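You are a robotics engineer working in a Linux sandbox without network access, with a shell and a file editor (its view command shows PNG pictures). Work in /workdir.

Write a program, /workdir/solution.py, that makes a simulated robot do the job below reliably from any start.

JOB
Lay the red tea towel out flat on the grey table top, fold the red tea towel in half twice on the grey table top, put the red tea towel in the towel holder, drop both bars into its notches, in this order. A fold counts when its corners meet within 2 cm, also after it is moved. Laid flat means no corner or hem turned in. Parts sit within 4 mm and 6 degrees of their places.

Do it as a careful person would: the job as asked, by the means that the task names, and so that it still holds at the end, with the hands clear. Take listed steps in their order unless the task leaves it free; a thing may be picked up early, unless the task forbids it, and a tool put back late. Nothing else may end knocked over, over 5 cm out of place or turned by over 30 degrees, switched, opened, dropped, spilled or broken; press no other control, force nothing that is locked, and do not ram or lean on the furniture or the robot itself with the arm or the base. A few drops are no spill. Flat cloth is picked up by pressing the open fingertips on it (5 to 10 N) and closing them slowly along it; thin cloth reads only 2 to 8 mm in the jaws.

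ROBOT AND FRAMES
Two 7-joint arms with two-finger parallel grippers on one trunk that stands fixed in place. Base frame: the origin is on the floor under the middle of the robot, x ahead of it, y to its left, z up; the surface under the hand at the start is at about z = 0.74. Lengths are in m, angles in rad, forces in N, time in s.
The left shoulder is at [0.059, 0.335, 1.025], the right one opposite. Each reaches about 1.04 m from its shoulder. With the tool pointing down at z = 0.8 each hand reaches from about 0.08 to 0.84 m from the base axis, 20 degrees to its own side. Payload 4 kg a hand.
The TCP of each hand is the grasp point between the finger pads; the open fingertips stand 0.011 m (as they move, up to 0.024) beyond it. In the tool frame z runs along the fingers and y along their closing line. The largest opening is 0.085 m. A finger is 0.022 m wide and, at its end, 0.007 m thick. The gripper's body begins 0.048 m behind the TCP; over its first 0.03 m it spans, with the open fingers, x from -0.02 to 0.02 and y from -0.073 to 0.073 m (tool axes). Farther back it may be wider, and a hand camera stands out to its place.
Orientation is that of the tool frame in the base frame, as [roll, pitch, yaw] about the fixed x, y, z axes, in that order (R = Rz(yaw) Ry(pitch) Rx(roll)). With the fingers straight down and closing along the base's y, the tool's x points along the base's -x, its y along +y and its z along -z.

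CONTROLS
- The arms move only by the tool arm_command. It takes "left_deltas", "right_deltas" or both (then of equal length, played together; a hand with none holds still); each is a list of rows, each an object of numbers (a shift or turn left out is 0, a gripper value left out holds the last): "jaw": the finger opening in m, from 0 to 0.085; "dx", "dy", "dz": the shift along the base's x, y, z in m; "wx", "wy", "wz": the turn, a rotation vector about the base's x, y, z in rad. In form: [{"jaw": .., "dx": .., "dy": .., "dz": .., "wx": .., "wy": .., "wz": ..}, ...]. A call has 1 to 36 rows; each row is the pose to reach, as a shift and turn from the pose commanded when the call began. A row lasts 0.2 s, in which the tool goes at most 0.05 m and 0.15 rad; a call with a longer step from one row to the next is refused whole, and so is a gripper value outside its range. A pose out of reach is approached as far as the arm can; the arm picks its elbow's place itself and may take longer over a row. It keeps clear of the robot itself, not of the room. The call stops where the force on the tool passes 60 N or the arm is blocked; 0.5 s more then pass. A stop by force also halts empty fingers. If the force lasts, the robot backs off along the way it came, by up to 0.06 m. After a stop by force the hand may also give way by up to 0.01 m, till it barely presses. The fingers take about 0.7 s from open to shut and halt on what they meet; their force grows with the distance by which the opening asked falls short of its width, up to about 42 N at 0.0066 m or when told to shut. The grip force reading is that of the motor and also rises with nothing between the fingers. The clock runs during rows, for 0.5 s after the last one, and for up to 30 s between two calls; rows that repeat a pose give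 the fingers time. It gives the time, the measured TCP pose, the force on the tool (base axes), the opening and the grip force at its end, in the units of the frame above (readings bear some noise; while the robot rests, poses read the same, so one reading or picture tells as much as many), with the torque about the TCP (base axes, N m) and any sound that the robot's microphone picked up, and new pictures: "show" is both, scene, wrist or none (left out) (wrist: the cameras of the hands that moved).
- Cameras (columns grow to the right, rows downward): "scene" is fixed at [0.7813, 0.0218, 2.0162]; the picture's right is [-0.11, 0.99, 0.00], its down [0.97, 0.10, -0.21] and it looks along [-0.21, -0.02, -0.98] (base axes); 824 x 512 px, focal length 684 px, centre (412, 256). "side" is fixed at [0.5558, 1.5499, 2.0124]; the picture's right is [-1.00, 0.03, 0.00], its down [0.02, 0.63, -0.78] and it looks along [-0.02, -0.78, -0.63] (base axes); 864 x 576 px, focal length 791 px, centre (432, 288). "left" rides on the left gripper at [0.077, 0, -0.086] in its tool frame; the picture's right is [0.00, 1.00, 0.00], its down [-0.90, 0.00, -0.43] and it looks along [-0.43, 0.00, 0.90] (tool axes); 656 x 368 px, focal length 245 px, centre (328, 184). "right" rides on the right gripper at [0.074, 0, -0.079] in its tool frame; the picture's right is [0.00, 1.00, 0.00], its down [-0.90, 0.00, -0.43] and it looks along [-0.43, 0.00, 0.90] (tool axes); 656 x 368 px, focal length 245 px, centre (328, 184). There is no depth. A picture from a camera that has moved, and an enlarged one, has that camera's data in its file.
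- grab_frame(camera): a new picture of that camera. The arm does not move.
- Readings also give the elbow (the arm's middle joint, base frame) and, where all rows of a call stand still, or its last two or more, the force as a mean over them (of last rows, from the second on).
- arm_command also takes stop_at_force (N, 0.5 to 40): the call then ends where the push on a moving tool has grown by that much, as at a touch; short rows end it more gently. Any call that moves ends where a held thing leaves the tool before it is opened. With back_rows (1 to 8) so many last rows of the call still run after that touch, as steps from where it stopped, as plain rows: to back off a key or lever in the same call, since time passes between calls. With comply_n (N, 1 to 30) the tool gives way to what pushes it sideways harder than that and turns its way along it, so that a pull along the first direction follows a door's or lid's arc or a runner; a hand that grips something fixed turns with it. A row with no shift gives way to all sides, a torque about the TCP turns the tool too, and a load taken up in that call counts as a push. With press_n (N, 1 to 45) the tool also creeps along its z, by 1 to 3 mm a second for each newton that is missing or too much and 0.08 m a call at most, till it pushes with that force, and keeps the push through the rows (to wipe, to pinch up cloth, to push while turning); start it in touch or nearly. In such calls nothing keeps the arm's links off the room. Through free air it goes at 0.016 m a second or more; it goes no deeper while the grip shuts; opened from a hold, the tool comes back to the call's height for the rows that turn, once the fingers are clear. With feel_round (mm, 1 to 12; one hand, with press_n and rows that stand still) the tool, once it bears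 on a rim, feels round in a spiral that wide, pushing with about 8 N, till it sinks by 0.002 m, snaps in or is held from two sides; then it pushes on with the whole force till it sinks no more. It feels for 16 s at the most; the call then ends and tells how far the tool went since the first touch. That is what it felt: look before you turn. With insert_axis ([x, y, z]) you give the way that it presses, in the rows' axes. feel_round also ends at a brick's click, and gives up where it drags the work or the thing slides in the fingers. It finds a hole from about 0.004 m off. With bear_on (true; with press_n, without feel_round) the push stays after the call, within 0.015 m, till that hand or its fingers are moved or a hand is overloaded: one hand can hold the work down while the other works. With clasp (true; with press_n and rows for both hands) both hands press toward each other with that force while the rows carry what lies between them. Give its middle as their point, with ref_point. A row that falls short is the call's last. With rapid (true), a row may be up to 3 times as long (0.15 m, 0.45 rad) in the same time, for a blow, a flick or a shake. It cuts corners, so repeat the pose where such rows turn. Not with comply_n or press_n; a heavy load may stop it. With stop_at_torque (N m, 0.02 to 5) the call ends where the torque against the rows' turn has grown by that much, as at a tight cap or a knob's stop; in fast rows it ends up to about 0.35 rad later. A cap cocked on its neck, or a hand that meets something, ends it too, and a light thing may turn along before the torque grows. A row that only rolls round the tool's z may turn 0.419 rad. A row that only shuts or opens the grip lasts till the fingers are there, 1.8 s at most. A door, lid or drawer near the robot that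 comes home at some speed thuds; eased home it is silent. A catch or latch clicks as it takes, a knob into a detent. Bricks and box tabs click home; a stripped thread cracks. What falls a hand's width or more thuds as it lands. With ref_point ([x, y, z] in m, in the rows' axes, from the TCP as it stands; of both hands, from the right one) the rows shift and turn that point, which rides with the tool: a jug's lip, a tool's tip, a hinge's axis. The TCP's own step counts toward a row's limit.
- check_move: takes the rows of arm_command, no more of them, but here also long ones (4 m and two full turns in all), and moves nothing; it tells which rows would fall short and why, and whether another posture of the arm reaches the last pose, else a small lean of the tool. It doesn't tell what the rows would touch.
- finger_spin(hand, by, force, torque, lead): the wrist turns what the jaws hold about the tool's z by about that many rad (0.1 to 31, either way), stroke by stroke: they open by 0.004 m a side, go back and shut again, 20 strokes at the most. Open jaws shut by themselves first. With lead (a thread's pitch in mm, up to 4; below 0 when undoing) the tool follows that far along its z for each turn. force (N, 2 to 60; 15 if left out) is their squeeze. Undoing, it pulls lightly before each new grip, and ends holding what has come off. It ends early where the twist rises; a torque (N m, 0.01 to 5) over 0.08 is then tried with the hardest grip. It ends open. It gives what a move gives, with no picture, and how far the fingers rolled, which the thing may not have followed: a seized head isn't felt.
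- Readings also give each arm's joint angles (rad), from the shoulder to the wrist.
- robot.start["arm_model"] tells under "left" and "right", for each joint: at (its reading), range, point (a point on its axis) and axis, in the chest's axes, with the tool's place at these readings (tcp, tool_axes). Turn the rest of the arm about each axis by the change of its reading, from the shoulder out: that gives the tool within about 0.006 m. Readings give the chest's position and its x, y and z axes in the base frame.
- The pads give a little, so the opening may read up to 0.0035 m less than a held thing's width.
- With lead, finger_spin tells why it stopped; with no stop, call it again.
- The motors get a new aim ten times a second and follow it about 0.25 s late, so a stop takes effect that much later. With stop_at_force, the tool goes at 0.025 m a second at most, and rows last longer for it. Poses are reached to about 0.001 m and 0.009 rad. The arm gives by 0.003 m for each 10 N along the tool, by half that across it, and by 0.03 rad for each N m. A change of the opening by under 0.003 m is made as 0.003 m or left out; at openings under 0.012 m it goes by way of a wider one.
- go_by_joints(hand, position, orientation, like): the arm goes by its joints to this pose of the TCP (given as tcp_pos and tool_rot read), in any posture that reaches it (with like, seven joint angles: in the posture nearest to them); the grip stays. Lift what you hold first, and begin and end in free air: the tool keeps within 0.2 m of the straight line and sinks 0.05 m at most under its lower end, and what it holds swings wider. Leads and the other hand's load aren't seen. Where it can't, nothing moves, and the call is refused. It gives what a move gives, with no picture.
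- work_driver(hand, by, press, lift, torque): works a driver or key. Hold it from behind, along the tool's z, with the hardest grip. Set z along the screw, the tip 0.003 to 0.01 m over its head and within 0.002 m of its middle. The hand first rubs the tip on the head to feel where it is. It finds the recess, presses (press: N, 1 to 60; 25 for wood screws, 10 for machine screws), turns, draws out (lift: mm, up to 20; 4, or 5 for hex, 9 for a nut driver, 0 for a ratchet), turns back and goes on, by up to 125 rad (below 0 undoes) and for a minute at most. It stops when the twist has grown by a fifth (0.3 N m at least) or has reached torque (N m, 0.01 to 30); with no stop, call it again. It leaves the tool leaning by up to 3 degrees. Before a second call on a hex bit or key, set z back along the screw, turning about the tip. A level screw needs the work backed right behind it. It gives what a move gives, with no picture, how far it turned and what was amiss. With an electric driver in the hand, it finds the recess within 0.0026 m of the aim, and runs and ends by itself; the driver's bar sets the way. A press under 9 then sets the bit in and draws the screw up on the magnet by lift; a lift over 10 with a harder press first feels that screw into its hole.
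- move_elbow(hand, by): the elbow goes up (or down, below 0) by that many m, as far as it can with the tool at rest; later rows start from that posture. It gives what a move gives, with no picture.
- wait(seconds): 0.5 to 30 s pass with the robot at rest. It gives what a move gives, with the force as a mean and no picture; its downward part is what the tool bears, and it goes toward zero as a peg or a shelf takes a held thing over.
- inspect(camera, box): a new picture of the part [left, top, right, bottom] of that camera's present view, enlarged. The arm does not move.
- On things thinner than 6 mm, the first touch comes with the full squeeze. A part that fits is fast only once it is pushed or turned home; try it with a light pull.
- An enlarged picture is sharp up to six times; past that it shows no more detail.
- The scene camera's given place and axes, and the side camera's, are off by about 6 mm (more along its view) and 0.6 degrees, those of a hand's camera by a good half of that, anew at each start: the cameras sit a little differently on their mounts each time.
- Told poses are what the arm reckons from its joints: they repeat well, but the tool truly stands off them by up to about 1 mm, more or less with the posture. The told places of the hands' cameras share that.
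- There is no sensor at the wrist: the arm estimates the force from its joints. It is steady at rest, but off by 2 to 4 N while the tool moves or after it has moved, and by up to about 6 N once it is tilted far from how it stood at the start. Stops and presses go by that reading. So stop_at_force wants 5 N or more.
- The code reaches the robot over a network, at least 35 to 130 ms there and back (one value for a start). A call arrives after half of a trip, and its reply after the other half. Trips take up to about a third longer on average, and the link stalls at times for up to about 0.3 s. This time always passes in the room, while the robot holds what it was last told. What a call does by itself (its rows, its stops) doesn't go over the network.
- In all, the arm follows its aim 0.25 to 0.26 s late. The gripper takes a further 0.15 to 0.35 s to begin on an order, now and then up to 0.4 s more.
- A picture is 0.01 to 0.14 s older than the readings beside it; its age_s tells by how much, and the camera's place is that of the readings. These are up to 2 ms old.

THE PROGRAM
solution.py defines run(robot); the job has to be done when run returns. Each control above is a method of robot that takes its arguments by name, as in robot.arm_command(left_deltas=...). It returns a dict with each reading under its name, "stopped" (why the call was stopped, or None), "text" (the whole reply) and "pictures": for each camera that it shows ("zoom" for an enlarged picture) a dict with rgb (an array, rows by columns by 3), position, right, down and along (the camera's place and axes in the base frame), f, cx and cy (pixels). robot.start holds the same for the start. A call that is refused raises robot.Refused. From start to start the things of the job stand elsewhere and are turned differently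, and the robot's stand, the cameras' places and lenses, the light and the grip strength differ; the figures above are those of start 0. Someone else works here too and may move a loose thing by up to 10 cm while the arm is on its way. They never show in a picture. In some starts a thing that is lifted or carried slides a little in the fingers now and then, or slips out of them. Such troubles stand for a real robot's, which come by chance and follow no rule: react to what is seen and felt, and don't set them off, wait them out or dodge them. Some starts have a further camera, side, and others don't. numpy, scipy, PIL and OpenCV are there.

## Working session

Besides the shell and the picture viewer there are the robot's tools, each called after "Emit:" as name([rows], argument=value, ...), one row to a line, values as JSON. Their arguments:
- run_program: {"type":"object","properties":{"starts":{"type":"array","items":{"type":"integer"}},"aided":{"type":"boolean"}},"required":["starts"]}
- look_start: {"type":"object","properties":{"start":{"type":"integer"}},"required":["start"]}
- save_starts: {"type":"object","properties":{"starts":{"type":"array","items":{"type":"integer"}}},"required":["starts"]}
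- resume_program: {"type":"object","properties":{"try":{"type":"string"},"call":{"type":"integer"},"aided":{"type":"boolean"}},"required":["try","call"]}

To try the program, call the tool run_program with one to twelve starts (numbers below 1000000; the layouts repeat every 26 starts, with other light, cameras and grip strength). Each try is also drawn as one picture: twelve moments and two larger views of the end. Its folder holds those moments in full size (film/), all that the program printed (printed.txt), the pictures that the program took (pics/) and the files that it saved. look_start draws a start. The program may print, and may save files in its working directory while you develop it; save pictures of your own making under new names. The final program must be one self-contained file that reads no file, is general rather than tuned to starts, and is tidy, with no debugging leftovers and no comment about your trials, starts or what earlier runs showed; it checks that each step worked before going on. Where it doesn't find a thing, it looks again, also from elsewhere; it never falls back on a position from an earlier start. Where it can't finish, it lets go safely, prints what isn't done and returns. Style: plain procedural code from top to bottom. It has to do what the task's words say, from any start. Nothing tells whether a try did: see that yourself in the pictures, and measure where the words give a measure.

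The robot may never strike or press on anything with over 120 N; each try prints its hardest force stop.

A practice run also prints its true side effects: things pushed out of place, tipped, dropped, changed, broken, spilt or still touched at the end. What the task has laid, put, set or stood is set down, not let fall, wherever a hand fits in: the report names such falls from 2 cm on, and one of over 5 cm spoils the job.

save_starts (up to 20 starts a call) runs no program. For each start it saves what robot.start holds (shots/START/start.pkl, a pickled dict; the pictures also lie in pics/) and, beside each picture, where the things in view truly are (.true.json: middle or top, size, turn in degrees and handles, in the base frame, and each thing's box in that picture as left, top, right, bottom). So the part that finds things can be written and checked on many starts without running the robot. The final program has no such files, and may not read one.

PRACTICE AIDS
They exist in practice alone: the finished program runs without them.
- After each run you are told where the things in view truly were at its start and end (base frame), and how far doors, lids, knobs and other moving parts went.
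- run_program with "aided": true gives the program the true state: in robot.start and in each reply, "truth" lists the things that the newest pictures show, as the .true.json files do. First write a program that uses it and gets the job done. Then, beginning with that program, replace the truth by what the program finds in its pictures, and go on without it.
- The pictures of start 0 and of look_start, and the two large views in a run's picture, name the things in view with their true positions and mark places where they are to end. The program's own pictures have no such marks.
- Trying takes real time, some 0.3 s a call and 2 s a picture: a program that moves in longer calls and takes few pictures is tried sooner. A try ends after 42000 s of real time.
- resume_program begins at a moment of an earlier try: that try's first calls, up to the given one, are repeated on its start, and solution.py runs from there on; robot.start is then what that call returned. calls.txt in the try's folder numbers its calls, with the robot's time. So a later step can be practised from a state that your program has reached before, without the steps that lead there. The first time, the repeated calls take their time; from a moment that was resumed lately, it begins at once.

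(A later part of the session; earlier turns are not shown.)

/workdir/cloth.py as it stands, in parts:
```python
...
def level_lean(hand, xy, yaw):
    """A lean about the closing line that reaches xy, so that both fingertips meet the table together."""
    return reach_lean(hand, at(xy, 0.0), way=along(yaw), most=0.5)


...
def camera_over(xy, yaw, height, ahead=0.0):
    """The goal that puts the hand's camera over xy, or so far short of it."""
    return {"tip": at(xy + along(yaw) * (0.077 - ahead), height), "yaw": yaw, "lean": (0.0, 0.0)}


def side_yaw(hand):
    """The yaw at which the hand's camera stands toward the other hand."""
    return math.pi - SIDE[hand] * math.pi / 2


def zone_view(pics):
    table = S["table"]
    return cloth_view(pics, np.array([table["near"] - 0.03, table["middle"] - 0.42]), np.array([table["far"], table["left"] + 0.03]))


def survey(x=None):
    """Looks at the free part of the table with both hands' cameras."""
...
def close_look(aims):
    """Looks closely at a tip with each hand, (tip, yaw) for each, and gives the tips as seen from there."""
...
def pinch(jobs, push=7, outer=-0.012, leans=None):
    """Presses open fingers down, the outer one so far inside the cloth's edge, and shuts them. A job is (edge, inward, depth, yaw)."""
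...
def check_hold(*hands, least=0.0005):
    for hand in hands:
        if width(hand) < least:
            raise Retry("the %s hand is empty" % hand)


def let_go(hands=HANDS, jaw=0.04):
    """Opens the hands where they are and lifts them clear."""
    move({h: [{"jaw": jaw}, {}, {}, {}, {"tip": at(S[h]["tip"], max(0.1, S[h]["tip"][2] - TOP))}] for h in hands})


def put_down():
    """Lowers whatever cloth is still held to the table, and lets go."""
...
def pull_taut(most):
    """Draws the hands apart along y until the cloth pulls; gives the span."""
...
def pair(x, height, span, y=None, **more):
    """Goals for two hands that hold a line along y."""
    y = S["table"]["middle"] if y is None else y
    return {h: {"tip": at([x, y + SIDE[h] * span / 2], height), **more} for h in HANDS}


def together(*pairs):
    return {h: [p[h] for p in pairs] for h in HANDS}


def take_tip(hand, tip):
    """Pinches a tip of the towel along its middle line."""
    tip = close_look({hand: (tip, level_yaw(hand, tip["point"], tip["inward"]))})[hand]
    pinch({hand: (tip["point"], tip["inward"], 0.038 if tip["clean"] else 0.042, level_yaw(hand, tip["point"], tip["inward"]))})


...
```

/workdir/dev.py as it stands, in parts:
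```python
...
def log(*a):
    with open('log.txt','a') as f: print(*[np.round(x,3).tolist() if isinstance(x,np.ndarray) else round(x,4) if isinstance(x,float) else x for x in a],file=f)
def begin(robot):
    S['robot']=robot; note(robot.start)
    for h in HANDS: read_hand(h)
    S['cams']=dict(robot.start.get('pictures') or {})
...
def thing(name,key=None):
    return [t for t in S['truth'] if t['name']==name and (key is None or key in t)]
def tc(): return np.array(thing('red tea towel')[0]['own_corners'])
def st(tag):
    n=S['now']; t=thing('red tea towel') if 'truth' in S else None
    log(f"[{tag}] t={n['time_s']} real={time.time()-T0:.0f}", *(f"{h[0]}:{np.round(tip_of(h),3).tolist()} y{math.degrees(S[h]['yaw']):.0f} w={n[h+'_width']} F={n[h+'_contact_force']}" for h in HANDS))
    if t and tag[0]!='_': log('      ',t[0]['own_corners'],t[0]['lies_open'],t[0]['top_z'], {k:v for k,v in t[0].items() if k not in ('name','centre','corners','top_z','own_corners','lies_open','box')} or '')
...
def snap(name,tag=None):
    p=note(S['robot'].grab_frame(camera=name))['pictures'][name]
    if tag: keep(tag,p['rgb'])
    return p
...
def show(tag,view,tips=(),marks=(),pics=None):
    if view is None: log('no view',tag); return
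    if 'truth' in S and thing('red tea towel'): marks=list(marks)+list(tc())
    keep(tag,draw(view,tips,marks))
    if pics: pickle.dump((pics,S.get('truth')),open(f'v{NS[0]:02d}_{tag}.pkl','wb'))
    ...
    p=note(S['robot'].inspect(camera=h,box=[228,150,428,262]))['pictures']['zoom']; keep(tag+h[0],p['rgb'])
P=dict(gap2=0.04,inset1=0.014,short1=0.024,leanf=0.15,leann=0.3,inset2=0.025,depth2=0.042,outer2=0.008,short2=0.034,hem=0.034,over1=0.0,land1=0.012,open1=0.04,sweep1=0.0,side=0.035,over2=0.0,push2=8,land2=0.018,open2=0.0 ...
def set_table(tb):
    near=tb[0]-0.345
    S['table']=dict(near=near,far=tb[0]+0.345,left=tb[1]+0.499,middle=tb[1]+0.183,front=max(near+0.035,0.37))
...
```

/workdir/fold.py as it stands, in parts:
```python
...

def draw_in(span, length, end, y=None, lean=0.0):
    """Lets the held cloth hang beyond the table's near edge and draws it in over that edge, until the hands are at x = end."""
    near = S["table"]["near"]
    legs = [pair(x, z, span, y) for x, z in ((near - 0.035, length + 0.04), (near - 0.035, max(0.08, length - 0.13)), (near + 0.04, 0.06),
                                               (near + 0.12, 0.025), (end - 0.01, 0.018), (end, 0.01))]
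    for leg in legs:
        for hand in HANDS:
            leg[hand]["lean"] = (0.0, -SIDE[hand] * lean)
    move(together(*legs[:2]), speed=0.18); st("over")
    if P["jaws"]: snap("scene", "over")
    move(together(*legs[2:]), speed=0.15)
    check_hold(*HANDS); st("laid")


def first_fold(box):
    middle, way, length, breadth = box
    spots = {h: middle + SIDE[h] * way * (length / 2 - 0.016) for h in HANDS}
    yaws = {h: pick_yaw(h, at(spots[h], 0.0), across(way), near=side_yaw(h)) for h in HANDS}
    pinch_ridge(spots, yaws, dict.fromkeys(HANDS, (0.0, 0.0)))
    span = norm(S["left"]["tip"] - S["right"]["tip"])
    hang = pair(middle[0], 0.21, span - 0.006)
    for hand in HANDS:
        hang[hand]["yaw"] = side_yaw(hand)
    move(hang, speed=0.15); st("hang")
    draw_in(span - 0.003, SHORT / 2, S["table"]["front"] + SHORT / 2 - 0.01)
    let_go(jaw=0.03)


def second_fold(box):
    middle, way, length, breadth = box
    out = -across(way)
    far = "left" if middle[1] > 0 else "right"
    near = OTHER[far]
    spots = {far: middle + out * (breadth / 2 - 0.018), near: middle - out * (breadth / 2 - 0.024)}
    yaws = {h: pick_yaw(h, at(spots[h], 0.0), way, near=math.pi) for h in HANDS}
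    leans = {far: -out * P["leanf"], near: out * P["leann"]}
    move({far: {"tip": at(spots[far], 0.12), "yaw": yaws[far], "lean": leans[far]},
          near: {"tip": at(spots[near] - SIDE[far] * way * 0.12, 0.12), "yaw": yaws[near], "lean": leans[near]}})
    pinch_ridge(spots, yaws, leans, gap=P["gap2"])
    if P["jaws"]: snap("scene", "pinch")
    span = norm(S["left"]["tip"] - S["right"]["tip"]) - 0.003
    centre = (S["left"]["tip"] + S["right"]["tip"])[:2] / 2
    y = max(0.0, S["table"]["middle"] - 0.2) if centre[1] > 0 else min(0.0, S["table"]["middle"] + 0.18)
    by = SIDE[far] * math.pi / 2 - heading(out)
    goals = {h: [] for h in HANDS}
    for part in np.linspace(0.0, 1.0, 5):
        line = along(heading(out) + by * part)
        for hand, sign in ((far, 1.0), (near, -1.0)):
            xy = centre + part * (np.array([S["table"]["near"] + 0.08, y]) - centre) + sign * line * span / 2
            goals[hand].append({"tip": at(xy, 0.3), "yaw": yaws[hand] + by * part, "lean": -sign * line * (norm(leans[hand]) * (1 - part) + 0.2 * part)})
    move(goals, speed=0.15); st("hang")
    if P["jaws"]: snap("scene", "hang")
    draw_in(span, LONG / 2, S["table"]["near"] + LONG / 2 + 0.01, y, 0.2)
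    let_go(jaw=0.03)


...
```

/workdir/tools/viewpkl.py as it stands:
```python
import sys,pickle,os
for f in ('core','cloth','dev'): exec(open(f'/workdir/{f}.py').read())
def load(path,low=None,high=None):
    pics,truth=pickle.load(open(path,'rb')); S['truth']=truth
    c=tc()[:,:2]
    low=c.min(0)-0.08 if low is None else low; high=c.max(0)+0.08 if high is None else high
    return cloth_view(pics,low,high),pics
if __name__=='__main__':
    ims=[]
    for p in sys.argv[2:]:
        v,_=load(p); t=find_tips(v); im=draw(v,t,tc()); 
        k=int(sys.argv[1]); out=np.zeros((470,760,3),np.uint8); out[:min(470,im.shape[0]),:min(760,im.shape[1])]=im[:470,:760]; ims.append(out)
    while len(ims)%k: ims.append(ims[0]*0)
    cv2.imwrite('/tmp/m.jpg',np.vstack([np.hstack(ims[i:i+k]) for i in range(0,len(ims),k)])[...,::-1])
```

View /tmp/m.jpg

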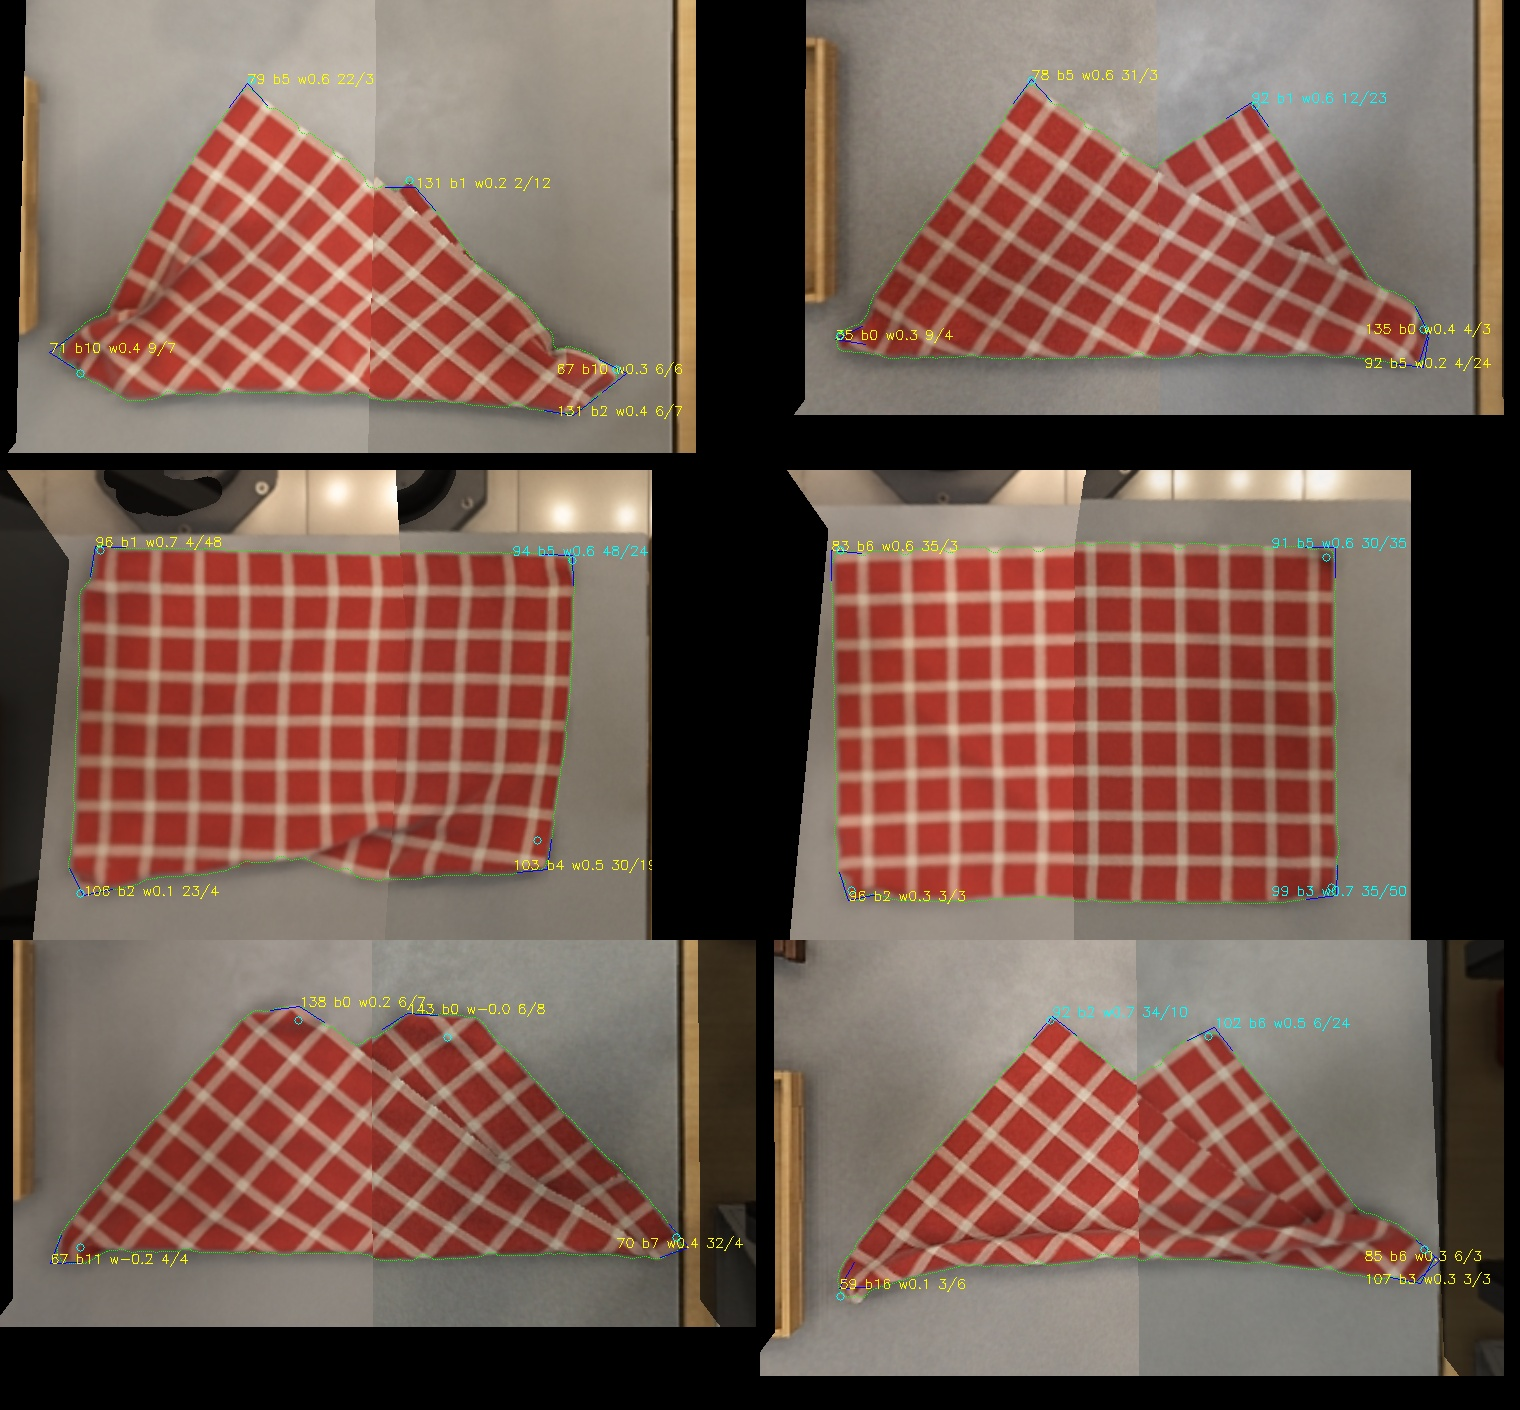

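```bash
cd /workdir; cp cloth.py /workdir/tools/cloth_old.py; python3 - <<'E'
s=open('core.py').read()
s=s.replace('''    """Shoulder-to-wrist distance, wrist bend and wrist roll, with the elbow up."""''','''    """Shoulder-to-wrist distance, wrist bend and the elbow's place, with the elbow up."""''')
s=s.replace('''    forearm = unit(wrist - elbow)
    front = unit(forearm - (forearm @ z) * z)
    return span, math.acos(np.clip(forearm @ z, -1, 1)), math.atan2(np.cross(axes[:, 0], front) @ z, front @ axes[:, 0])
''','''    return span, math.acos(np.clip(unit(wrist - elbow) @ z, -1, 1)), SHOULDER[hand] + elbow


def clearance(states):
    """The least gap between the two hands and forearms."""
    balls = []
    for hand in HANDS:
        tip, axes = states[hand]["tip"], tool_axes(states[hand]["yaw"], states[hand]["lean"])
        forearm = np.linspace(tip - WRIST_TO_TIP * axes[:, 2], posture(hand, tip, axes)[2], 6)
        balls.append((np.vstack([tip + HAND_BALLS[:, :3] @ axes.T, forearm]), np.r_[HAND_BALLS[:, 3], [0.048] * 6]))
    (p, r), (q, s) = balls
    return float(np.min(np.linalg.norm(p[:, None] - q, axis=2) - r[:, None] - s))
''')
s=s.replace('''DOWN = np.diag''','''HAND_BALLS = np.array([[0, -0.02, -0.02, 0.02], [0, 0.02, -0.02, 0.02], [0, -0.045, -0.075, 0.027], [0, 0.045, -0.075, 0.027],
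                       [0, 0, -0.12, 0.04], [0, 0, -0.17, 0.042], [0, 0, -0.22, 0.045], [0, 0, -0.275, 0.046], [0.076, 0, -0.12, 0.023],
                       [0.047, -0.025, -0.18, 0.026], [0.047, 0.025, -0.18, 0.026], [-0.046, 0, -0.128, 0.027]])
DOWN = np.diag''')
s=s.replace('''    count = len(next(iter(paths.values())))
    size''','''    count = len(next(iter(paths.values())))
    gaps = [clearance({h: paths[h][i] if h in paths else S[h] for h in HANDS}) for i in range(count)]
    if min(gaps) < 0.03: log("   tight", min(gaps), int(np.argmin(gaps)), count)
    if min(gaps) < min(0.005, clearance(S) - 0.002):
        raise Retry("the hands would meet")
    size''')
s=s.replace("mask = cv2.morphologyEx(mask, cv2.MORPH_CLOSE, disc(6))","mask = cv2.morphologyEx(np.pad(mask, 14), cv2.MORPH_CLOSE, disc(13))[14:-14, 14:-14].copy()")
s=s.replace('''fit_line(line[(i + s * np.arange(8, np.clip(n - 10, 35, 70))) % count])''','''fit_line(line[(i + s * np.arange(8, np.clip(n - 10, 50, 80))) % count])''')
s=s.replace('''"clean": abs(angle - math.pi / 2) < 0.22 and blunt < 0.008 and min(runs) > 55 and weave.real > 0.45})''','''"clean": abs(angle - math.pi / 2) < 0.27 and blunt < 0.01 and max(su, sv) < 0.0017 and weave.real > 0.42})''')
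open('core.py','w').write(s)
E
python3 tools/viewpkl.py 3 runs/012_start0/v05_survey.pkl runs/012_start7/v05_survey.pkl runs/012_start18/v12_survey.pkl runs/014_start18/v*survey.pkl runs/012_start4/v13_survey.pkl runs/012_start3/v13_survey.pkl runs/012_start3/v09_survey.pkl runs/012_start9/v15_survey.pkl runs/012_start18/v15_survey.pkl
```

```text
(no output)
```

View /tmp/m.jpg

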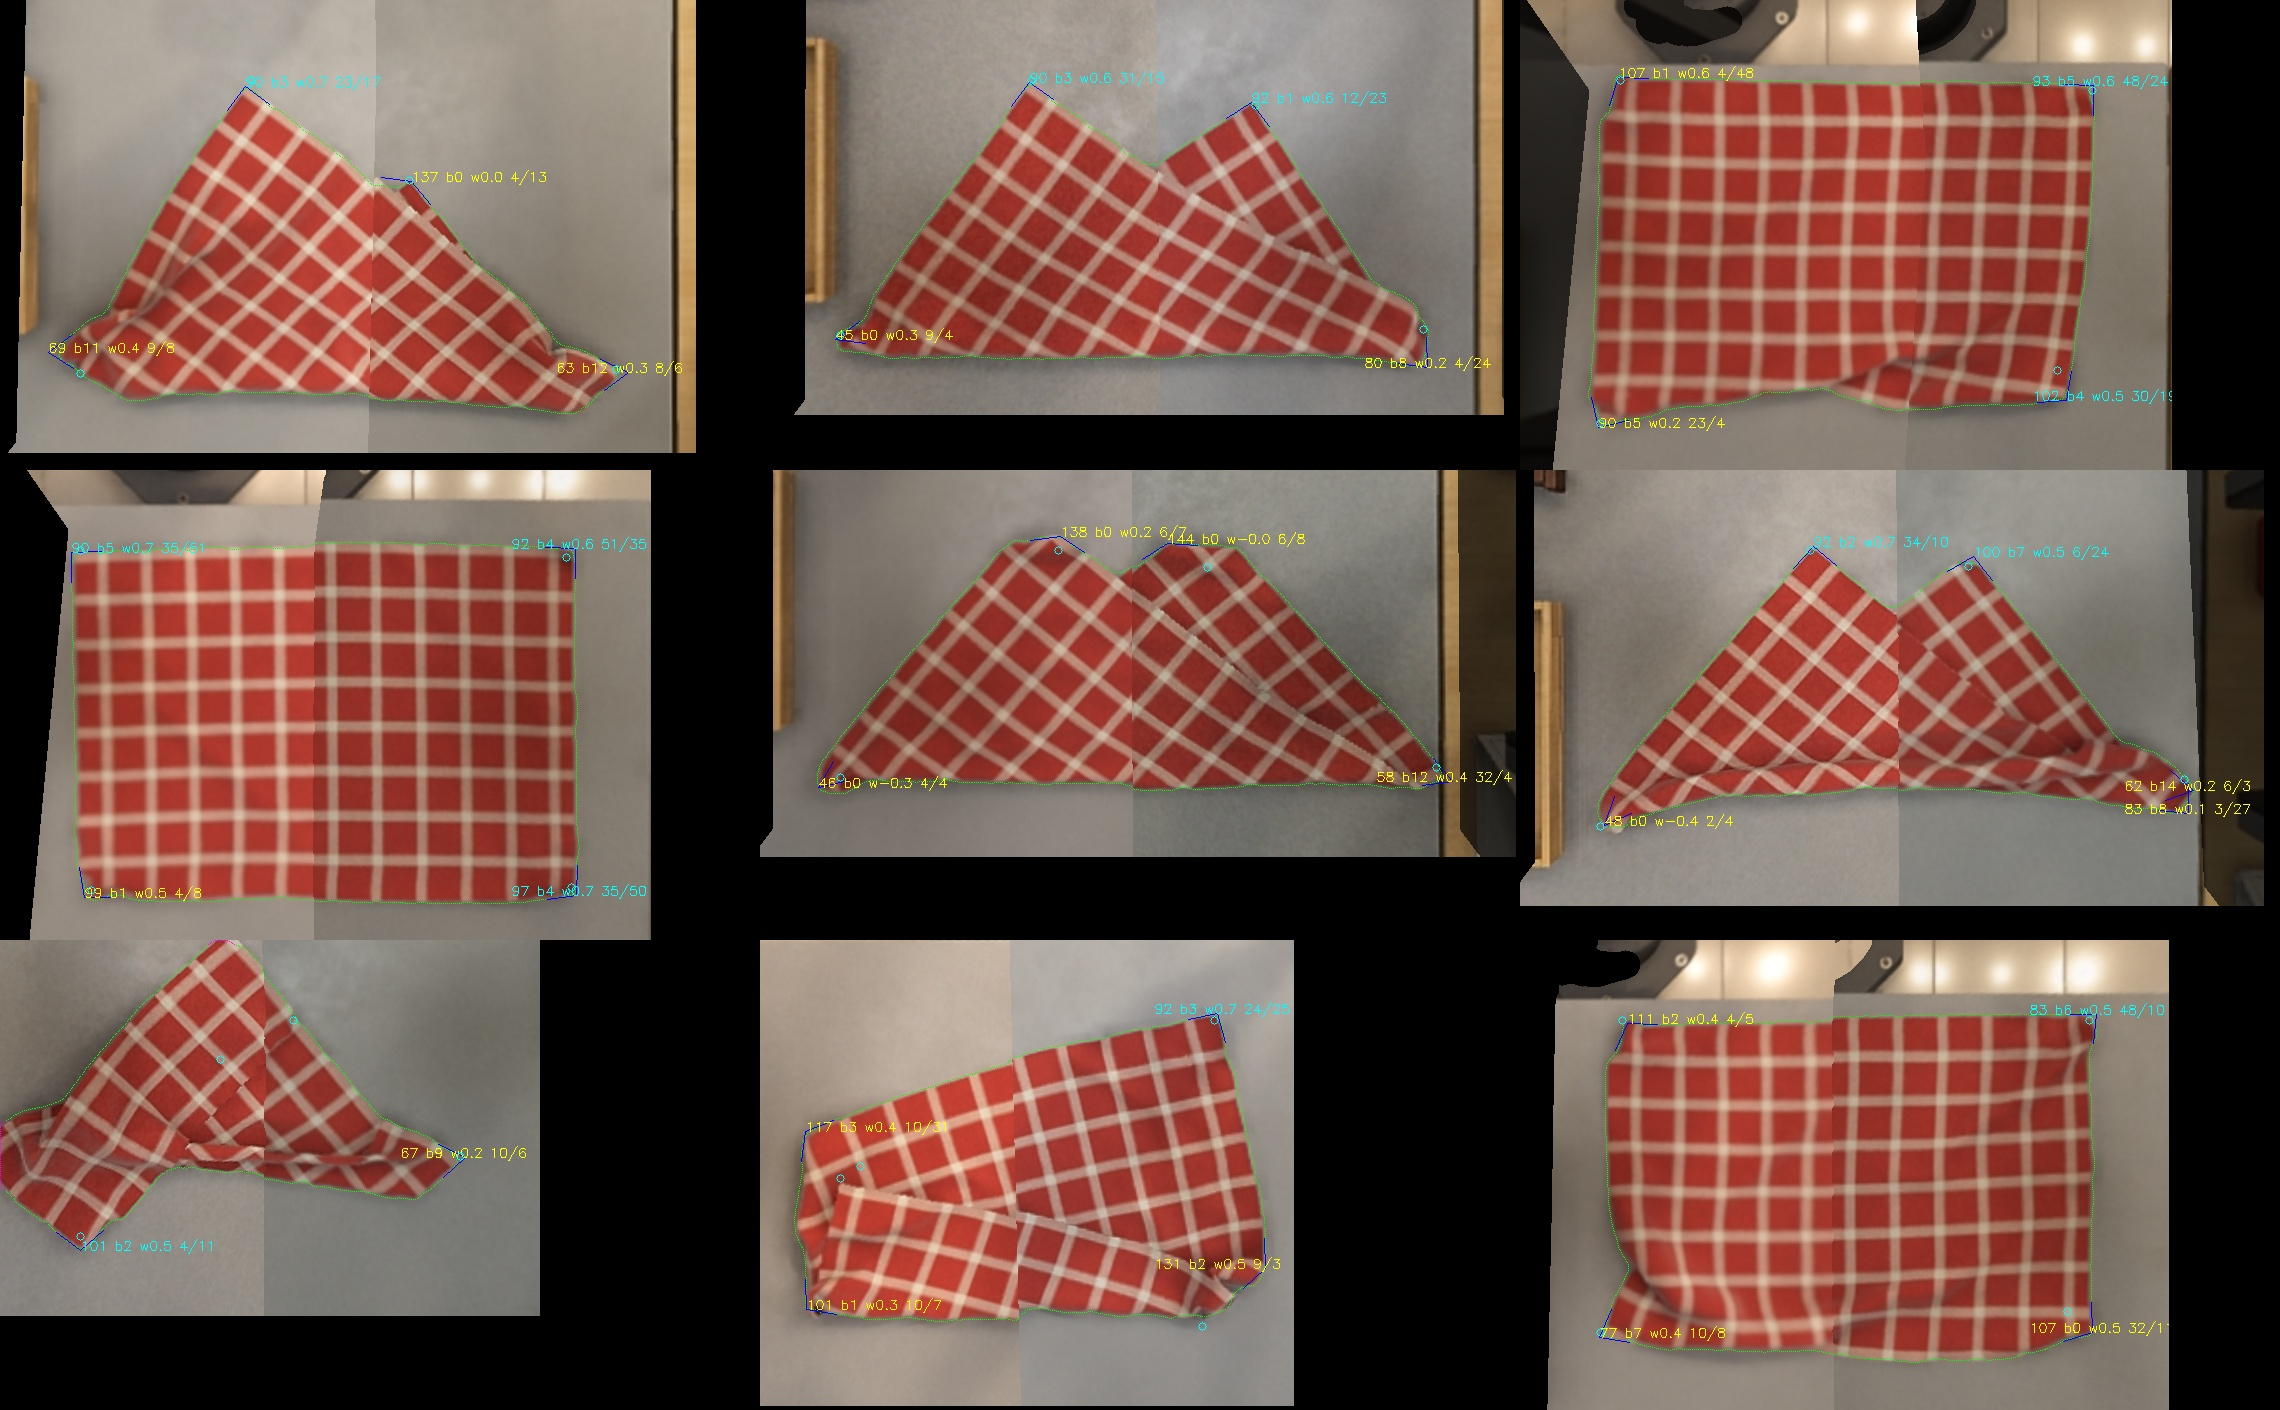

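```bash
cd /workdir; python3 - <<'E'
s=open('cloth.py').read()
head=s[:s.index('def take_tip')]
new='''def tip_yaw(hand, tip):
    """The yaw that pinches a tip so that the cloth will face the other hand at yaw pi, and how far reach turns it aside."""
    middle = heading(at(tip["point"], 0.0) - SHOULDER[hand]) + math.pi
    for by in sorted(np.arange(-3.1, 3.11, 0.1), key=abs):
        yaw = middle + wrap(heading(tip["inward"]) - SIDE[hand] * math.pi / 2 + by - middle)
        if abs(yaw - middle) < math.pi - 0.25 and level_lean(hand, tip["point"], yaw) is not None:
            return yaw, abs(by)
    return middle, math.pi


def take_tip(hand, tip):
    """Pinches a tip of the towel along its middle line."""
    tip = close_look({hand: (tip, tip_yaw(hand, tip)[0])})[hand]
    pinch({hand: (tip["point"], tip["inward"], 0.038 if tip["clean"] else 0.042, tip_yaw(hand, tip)[0])})


def park(hand, y):
    """The goal where a hand waits while the other one works round y."""
    y = SIDE[hand] * max(SIDE[hand] * y + 0.33, 0.1)
    return {"tip": at([S["table"]["front"] + 0.02, y], 0.25), "lean": (0.0, 0.0), "yaw": math.pi}


def draw_in(span, length, end, low=0.01, y=None, lean=0.0):
    """Lets the held cloth hang beyond the table's near edge and draws it in over that edge, until the hands are at x = end."""
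    near = S["table"]["near"]
    legs = [pair(x, z, span, y) for x, z in ((near - 0.04, length + 0.04), (near - 0.04, max(0.08, length - 0.13)), (near + 0.04, 0.065),
                                               (near + 0.13, max(low, 0.028)), (end - 0.01, max(low, 0.016)), (end, low))]
    for leg in legs:
        for hand in HANDS:
            leg[hand]["lean"] = (0.0, -SIDE[hand] * lean)
    move(together(*legs[:2]), speed=0.2); st("over")
    check_hold(*HANDS)
    move(together(*legs[2:]), speed=0.17)
    check_hold(*HANDS); st("laid")


def take_lowest(holder):
    """Hangs the towel from one hand, draws it in over the table's edge and takes its free end with the other hand."""
    near, middle = S["table"]["near"], S["table"]["middle"]
    taker, side = OTHER[holder], SIDE[holder]
    y = np.clip(0.0, middle - 0.15, middle + 0.15)
    move({holder: [{"tip": at(S[holder]["tip"], 0.2), "lean": (0.0, 0.0)}, {"tip": at([near + 0.12, y], 0.6), "yaw": side_yaw(holder)}],
          taker: park(taker, y)})
    check_hold(holder); st("hang")
    move({holder: [{"tip": at([near - 0.07, y], 0.6)}, {"tip": at([near - 0.07, y], 0.4)}]}, speed=0.2); st("over")
    if P["snaps"]: snap("scene", "over")
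    spot = np.array([near + 0.12, y + side * 0.03])
    reply = move({holder: [{"tip": at([near + 0.1, y + side * 0.03], 0.3)}, {"tip": at([near + 0.43, y + side * 0.15], 0.3)}, {}],
                  taker: [{}, {"yaw": side_yaw(holder), "jaw": 0.06}, camera_over(spot, side_yaw(holder), 0.2, 0.055)]}, speed=0.2, show="wrist")
    check_hold(holder); st("strip")
    view = zone_view([reply["pictures"][taker]])
    tips = find_tips(view) if view else []
    show("strip", view, tips, pics=[reply["pictures"][taker]])
    if not tips:
        raise Retry("no free end")
    take_tip(taker, max(tips, key=lambda t: norm(t["point"] - S[holder]["tip"][:2]) + 0.04 * t["clean"]))


def stretch(lifter, height, slack, most):
    """Raises both hands with the cloth between them and pulls it taut; gives the span."""
    hang = pair(S["table"]["near"] + 0.08, height, slack, lean=(0.0, 0.0), yaw=math.pi)
    move({lifter: [{"tip": at(S[lifter]["tip"], 0.08)}, hang[lifter]], OTHER[lifter]: [{}, hang[OTHER[lifter]]]})
    return pull_taut(most) - 0.007


def lay_diagonal(lifter):
    """Lays the towel down doubled along the line between the hands. Gives the hand at which the upper layer's long hem ends."""
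    table = S["table"]
    span = stretch(lifter, 0.33, 0.4, 0.6)
    log("diagonal span", span); st("taut")
    end = max(table["near"] + 0.33, 0.62)
    draw_in(span, 0.29, end, 0.045, table["middle"] + 0.015)
    if span < 0.5:
        return None
    pics = [note(S["robot"].grab_frame(camera=name))["pictures"][name] for name in HANDS]
    view = zone_view(pics)
    spots = [np.array([end - x, table["middle"] + 0.015 + y]) for x in (0.06, 0.1) for y in (-0.1, -0.05, 0.0, 0.05, 0.1)]
    twist = sum(weave_match(view, spot, [0.0, 1.0]) for spot in spots) if view else 0j
    show("twist", view, marks=spots, pics=pics); log("twist", twist)
    return "left" if twist.imag < 0 else "right"


def hand_over(hand):
    """Sets one hand's end of the towel down and lifts that hand."""
    move({hand: {"tip": at(S[hand]["tip"][:2] - [0.0, SIDE[hand] * 0.025], 0.014)}}, speed=0.1)
    let_go([hand])


def take_peak(hand):
    """Takes the corner of the upper layer that lies on this hand's side; False if no flat corner is there."""
    held = S[OTHER[hand]]["tip"][:2]
    spot = held + [-0.26, SIDE[hand] * 0.39]
    yaw = side_yaw(OTHER[hand])
    pic = move({hand: {**camera_over(spot, yaw, 0.25, 0.06), "jaw": 0.06}}, show="wrist")["pictures"][hand]
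    view = zone_view([pic])
    tips = find_tips(view) if view else []
    show("peak", view, tips, pics=[pic])
    tips = [t for t in tips if norm(t["point"] - spot) < 0.1 and t["angle"] < 2.0 and t["weave"] > 0.3]
    if tips:
        take_tip(hand, max(tips, key=lambda t: norm(t["point"] - held)))
    return bool(tips)


def open_out(view, tips):
    """Finds a diagonal by letting the towel hang, goes on from there to a long hem, and lays the towel down from that."""
    def merit(choice):
        hand, tip = choice
        return (0.5 * tip["clean"] + tip["plain"] - tip["bulk"] + 4 * norm(tip["point"] - view["middle"]) + 1.5 * tip["point"][0]
                - 0.7 * tip_yaw(hand, tip)[1] - norm(tip["point"] - SHOULDER[hand][:2]))

    holder, tip = max(((h, t) for h in HANDS for t in tips), key=merit)
    move({OTHER[holder]: park(OTHER[holder], tip["point"][1])})
    take_tip(holder, tip)
    for _ in range(3):
        take_lowest(holder)
        keeper = lay_diagonal(OTHER[holder])
        holder = keeper or OTHER[holder]
        hand_over(OTHER[holder])
        if keeper and take_peak(OTHER[holder]):
            span = stretch(OTHER[holder], 0.39, 0.38, LONG)
            log("hem span", span); st("taut")
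            draw_in(span, SHORT, S["table"]["front"] + SHORT - 0.015, 0.014)
            break
    let_go()


def long_hems(view, tips):
    """The pairs of corners, the left one first, that a straight long hem joins."""
    pairs = []
    for a, b in zip(tips, tips[1:] + tips[:1]):
        a, b = sorted((a, b), key=lambda t: -t["point"][1])
        way = unit(a["point"] - b["point"])
        hem = np.linspace(a["point"], b["point"], 12)
        straight = all(np.min(np.linalg.norm(view["outline"] - p, axis=1)) < 0.02 for p in hem)
        square = all(1.2 < t["angle"] < 2.05 and t["weave"] > 0.3 for t in (a, b))
        if straight and square and way[1] > 0.75 and LONG - 0.06 < norm(a["point"] - b["point"]) < LONG + 0.025:
            pairs.append((a, b))
    return pairs


def lay_from_hem(ends):
    """Takes a long hem by its corners, lets the towel hang from it, and draws it in over the table's edge."""
    way = unit(ends[0]["point"] - ends[1]["point"])
    inward = across(way) * np.sign(across(way) @ ends[0]["inward"])
    yaws = {h: side_yaw(h) + heading(way) - math.pi / 2 for h in HANDS}
    tips = close_look({h: (t, yaws[h]) for h, t in zip(HANDS, ends)})
    pinch({h: (t["point"] - SIDE[h] * 0.014 * way, inward, 0.034, yaws[h]) for h, t in tips.items()})
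    span = norm(S["left"]["tip"] - S["right"]["tip"])
    hang = pair(S["table"]["near"] + 0.08, SHORT + 0.04, span - 0.004)
    for hand in HANDS:
        hang[hand].update(yaw=side_yaw(hand), lean=(0.0, 0.0))
    move(together({h: {"tip": at(S[h]["tip"], 0.06)} for h in HANDS}, hang))
    check_hold(*HANDS)
    draw_in(span - 0.002, SHORT, S["table"]["front"] + SHORT - 0.02, 0.008)
    if inward[0] > 0 and P["sweep"]:
        move({h: [{"jaw": 0.04, "tip": S[h]["tip"] + [0.018, 0.0, 0.0]}, {}, {}, {}, {"tip": S[h]["tip"] + [0.055, 0.0, 0.0]}] for h in HANDS}, speed=0.08)
    let_go()


def lay_flat():
    """Works on the towel until it lies flat with its long hems along y; gives its corners."""
    lays = 0
    while S["now"]["time_s"] < P["until"]:
        try:
            view = survey()
            tips = find_tips(view)
            hems = long_hems(view, tips)
            log("hems", [(a["point"].round(3).tolist(), b["point"].round(3).tolist()) for a, b in hems], "area", view["area"])
            if lays >= P["lays"]:
                return
            if hems:
                lay_from_hem(min(hems, key=lambda e: e[0]["point"][0] + e[1]["point"][0]))
                lays += 1
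            else:
                open_out(view, tips)
        except Retry as why:
            log("again:", why)
            put_down()
    survey()
'''
open('cloth.py','w').write(head+new)
s=open('fold.py').read()
a=s.index('def draw_in'); b=s.index('def first_fold')
s=s[:a]+s[b:]
s=s.replace('draw_in(span, LONG / 2, S["table"]["near"] + LONG / 2 + 0.01, y, 0.2)','draw_in(span, LONG / 2, S["table"]["near"] + LONG / 2 + 0.01, 0.01, y, 0.2)')
open('fold.py','w').write(s)
s=open('dev.py').read()
s=s.replace("jaws=0,rounds=4)","jaws=0,rounds=4,snaps=0,sweep=1,until=170,lays=1)")
open('dev.py','w').write(s)
E
cat > tools/twist.py <<'E'
exec(open('/workdir/tools/viewpkl.py').read().split("if __name__")[0])
for p in ['runs/012_start0/v05_survey.pkl','runs/012_start7/v05_survey.pkl','runs/012_start4/v13_survey.pkl','runs/012_start3/v13_survey.pkl','runs/012_start3/v17_survey.pkl','runs/012_start18/v09_survey.pkl','runs/012_start0/v13_survey.pkl']:
    v,_=load(p); c=tc(); far=c[np.argsort(-c[:,0])[:2]].mean(0)
    spots=[np.array([far[0]-x,far[1]+y]) for x in (0.06,0.1) for y in (-0.1,-0.05,0,0.05,0.1)]
    print(p,np.round(sum(weave_match(v,s,[0.,1.]) for s in spots),2))
E
python3 tools/twist.py; sed -n 1,200p cloth.py | grep -n "def "
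```

```text
runs/012_start0/v05_survey.pkl (-5.44-1.23j)
runs/012_start7/v05_survey.pkl (-3.94-4.15j)
runs/012_start4/v13_survey.pkl (-5.67-2.44j)
runs/012_start3/v13_survey.pkl (-4.33-1.33j)
runs/012_start3/v17_survey.pkl (-3.15-2.52j)
runs/012_start18/v09_survey.pkl (-3.69-4.08j)
runs/012_start0/v13_survey.pkl (-5.31+1.59j)
3:def finger_short(jaw):
8:def level_lean(hand, xy, yaw):
13:def level_yaw(hand, xy, closing, **choice):
22:def camera_over(xy, yaw, height, ahead=0.0):
27:def side_yaw(hand):
32:def zone_view(pics):
37:def survey(x=None):
52:def close_look(aims):
70:def pinch(jobs, push=7, outer=-0.012, leans=None):
91:def check_hold(*hands, least=0.0005):
97:def let_go(hands=HANDS, jaw=0.04):
102:def put_down():
115:def pull_taut(most):
124:def pair(x, height, span, y=None, **more):
130:def together(*pairs):
134:def tip_yaw(hand, tip):
144:def take_tip(hand, tip):
150:def park(hand, y):
156:def draw_in(span, length, end, low=0.01, y=None, lean=0.0):
170:def take_lowest(holder):
192:def stretch(lifter, height, slack, most):
199:def lay_diagonal(lifter):
```

```bash
cd /workdir; cat > solution.py <<'E'
for f in ('core','cloth','fold','dev'): exec(open(f'/workdir/{f}.py').read())
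def run(robot):
    begin(robot); set_table(thing('grey table top')[0]['top'][:2]); P['snaps']=1; P['sweep']=START not in (3,7); P['until']=150
    lay_flat()
E
```

```text
(no output)
```

Emit:
run_program(starts=[0,3,4,7,9,18], aided=true)

```text
start 0: the program ran to its end; ended at 111 s after 39 calls; force stops 0; side effects: none; picture: runs/021_start0/film.png
truly, at the start (base frame, m): red tea towel middle [0.424, 0.136, 0.764], its own corners [[0.403, 0.217, 0.745], [0.323, 0.13, 0.741], [0.355, 0.019, 0.758], [0.584, 0.217, 0.746]], 20% lying open; grey table top top [0.578, 0.026, 0.74], turned -90.0 degrees; towel holder top [0.518, -0.274, 0.748], turned -90.0 degrees; dark wooden bar middle [0.284, -0.263, 0.751], turned -5.0 degrees; dark wooden bar middle [0.341, -0.274, 0.751], turned -180.0 degrees; towel holder middle [0.518, -0.274, 0.77], turned -90.0 degrees
truly, at the end (base frame, m): red tea towel middle [0.546, 0.21, 0.741], its own corners [[0.372, -0.036, 0.741], [0.721, -0.022, 0.743], [0.724, 0.451, 0.751], [0.378, 0.459, 0.743]], 98% lying open; grey table top top [0.578, 0.026, 0.74], turned -90.0 degrees; towel holder top [0.518, -0.274, 0.748], turned -90.0 degrees; dark wooden bar middle [0.284, -0.263, 0.751], turned -5.0 degrees; dark wooden bar middle [0.341, -0.274, 0.751], turned -180.0 degrees

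start 3: the program ran to its end; ended at 156 s after 51 calls; force stops 0; side effects: none; picture: runs/021_start3/film.png
truly, at the start (base frame, m): red tea towel middle [0.623, -0.325, 0.766], its own corners [[0.62, -0.239, 0.751], [0.535, -0.325, 0.745], [0.6, -0.336, 0.793], [0.773, -0.271, 0.741]], 16% lying open; grey table top top [0.678, -0.424, 0.74], turned -90.0 degrees; towel holder top [0.618, -0.724, 0.748], turned -90.0 degrees; dark wooden bar middle [0.367, -0.697, 0.751], turned 178.0 degrees; dark wooden bar middle [0.454, -0.747, 0.751], turned -176.0 degrees; towel holder middle [0.618, -0.724, 0.77], turned -90.0 degrees; scrap dish middle [0.443, 0.184, 0.751], turned -90.0 degrees
truly, at the end (base frame, m): red tea towel middle [0.542, -0.237, 0.741], its own corners [[0.681, -0.488, 0.748], [0.373, -0.471, 0.75], [0.382, 0.015, 0.741], [0.702, -0.022, 0.759]], 91% lying open; grey table top top [0.678, -0.424, 0.74], turned -90.0 degrees; towel holder top [0.618, -0.724, 0.748], turned -90.0 degrees; dark wooden bar middle [0.367, -0.697, 0.751], turned 178.0 degrees; dark wooden bar middle [0.454, -0.747, 0.751], turned -176.0 degrees

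start 4: the program ran to its end; ended at 115 s after 39 calls; force stops 0; side effects: none; picture: runs/021_start4/film.png
truly, at the start (base frame, m): red tea towel middle [0.515, -0.192, 0.768], its own corners [[0.454, -0.115, 0.741], [0.408, -0.239, 0.741], [0.56, -0.327, 0.751], [0.623, -0.097, 0.741]], 20% lying open; grey table top top [0.578, -0.374, 0.74], turned -90.0 degrees; towel holder top [0.518, -0.674, 0.748], turned -90.0 degrees; dark wooden bar middle [0.274, -0.641, 0.751], turned -178.0 degrees; dark wooden bar middle [0.334, -0.633, 0.751], turned 176.0 degrees; towel holder middle [0.518, -0.674, 0.77], turned -90.0 degrees; scrap dish middle [0.343, 0.234, 0.751], turned -90.0 degrees; tap handle middle [0.429, 0.374, 0.892], turned -90.0 degrees
truly, at the end (base frame, m): red tea towel middle [0.556, -0.18, 0.741], its own corners [[0.392, 0.075, 0.748], [0.732, 0.055, 0.756], [0.723, -0.431, 0.746], [0.378, -0.419, 0.741]], 99% lying open; grey table top top [0.578, -0.374, 0.74], turned -90.0 degrees; towel holder top [0.518, -0.674, 0.748], turned -90.0 degrees; dark wooden bar middle [0.274, -0.641, 0.751], turned -178.0 degrees; dark wooden bar middle [0.334, -0.633, 0.751], turned 176.0 degrees

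start 7: the program ran to its end; ended at 110 s after 38 calls; force stops 0; side effects: none; picture: runs/021_start7/film.png
truly, at the start (base frame, m): red tea towel middle [0.447, -0.008, 0.765], its own corners [[0.405, 0.076, 0.741], [0.352, -0.029, 0.741], [0.446, -0.041, 0.786], [0.6, 0.091, 0.743]], 21% lying open; grey table top top [0.578, -0.174, 0.74], turned -90.0 degrees; towel holder top [0.518, -0.474, 0.748], turned -90.0 degrees; dark wooden bar middle [0.271, -0.492, 0.751], turned -179.0 degrees; dark wooden bar middle [0.327, -0.404, 0.751], turned -176.0 degrees; towel holder middle [0.518, -0.474, 0.77], turned -90.0 degrees
truly, at the end (base frame, m): red tea towel middle [0.534, 0.01, 0.742], its own corners [[0.364, -0.236, 0.746], [0.699, -0.224, 0.771], [0.681, 0.255, 0.75], [0.37, 0.25, 0.749]], 92% lying open; grey table top top [0.578, -0.174, 0.74], turned -90.0 degrees; towel holder top [0.518, -0.474, 0.748], turned -90.0 degrees; dark wooden bar middle [0.271, -0.492, 0.751], turned -179.0 degrees; dark wooden bar middle [0.327, -0.404, 0.751], turned -176.0 degrees

start 9: the program ran to its end; ended at 107 s after 39 calls; force stops 0; side effects: none; picture: runs/021_start9/film.png
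truly, at the start (base frame, m): red tea towel middle [0.598, -0.181, 0.764], its own corners [[0.535, -0.102, 0.742], [0.479, -0.191, 0.741], [0.603, -0.205, 0.793], [0.741, -0.143, 0.741]], 18% lying open; grey table top top [0.728, -0.324, 0.74], turned -90.0 degrees; towel holder top [0.668, -0.624, 0.748], turned -90.0 degrees; dark wooden bar middle [0.426, -0.622, 0.751], turned -179.0 degrees; dark wooden bar middle [0.494, -0.623, 0.751], turned -176.0 degrees; towel holder middle [0.668, -0.624, 0.77], turned -90.0 degrees
truly, at the end (base frame, m): red tea towel middle [0.583, -0.146, 0.741], its own corners [[0.759, 0.102, 0.741], [0.414, 0.09, 0.743], [0.418, -0.398, 0.741], [0.764, -0.386, 0.754]], 99% lying open; grey table top top [0.728, -0.324, 0.74], turned -90.0 degrees; towel holder top [0.668, -0.624, 0.748], turned -90.0 degrees; dark wooden bar middle [0.426, -0.622, 0.751], turned -179.0 degrees; dark wooden bar middle [0.494, -0.623, 0.751], turned -176.0 degrees

start 18: the program ran to its end; ended at 166 s after 59 calls; force stops 0; side effects: none; picture: runs/021_start18/film.png
truly, at the start (base frame, m): red tea towel middle [0.668, 0.224, 0.764], its own corners [[0.637, 0.311, 0.741], [0.563, 0.198, 0.741], [0.614, 0.089, 0.749], [0.753, 0.318, 0.746]], 20% lying open; grey table top top [0.778, 0.026, 0.74], turned -90.0 degrees; towel holder top [0.718, -0.274, 0.748], turned -90.0 degrees; dark wooden bar middle [0.472, -0.304, 0.751], turned 178.0 degrees; dark wooden bar middle [0.541, -0.281, 0.751], turned -172.0 degrees
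truly, at the end (base frame, m): red tea towel middle [0.646, 0.228, 0.742], its own corners [[0.811, -0.015, 0.742], [0.468, 0.002, 0.741], [0.515, 0.483, 0.754], [0.762, 0.421, 0.744]], 91% lying open; grey table top top [0.778, 0.026, 0.74], turned -90.0 degrees; towel holder top [0.718, -0.274, 0.748], turned -90.0 degrees; dark wooden bar middle [0.472, -0.304, 0.751], turned 178.0 degrees; dark wooden bar middle [0.541, -0.281, 0.751], turned -172.0 degrees
```

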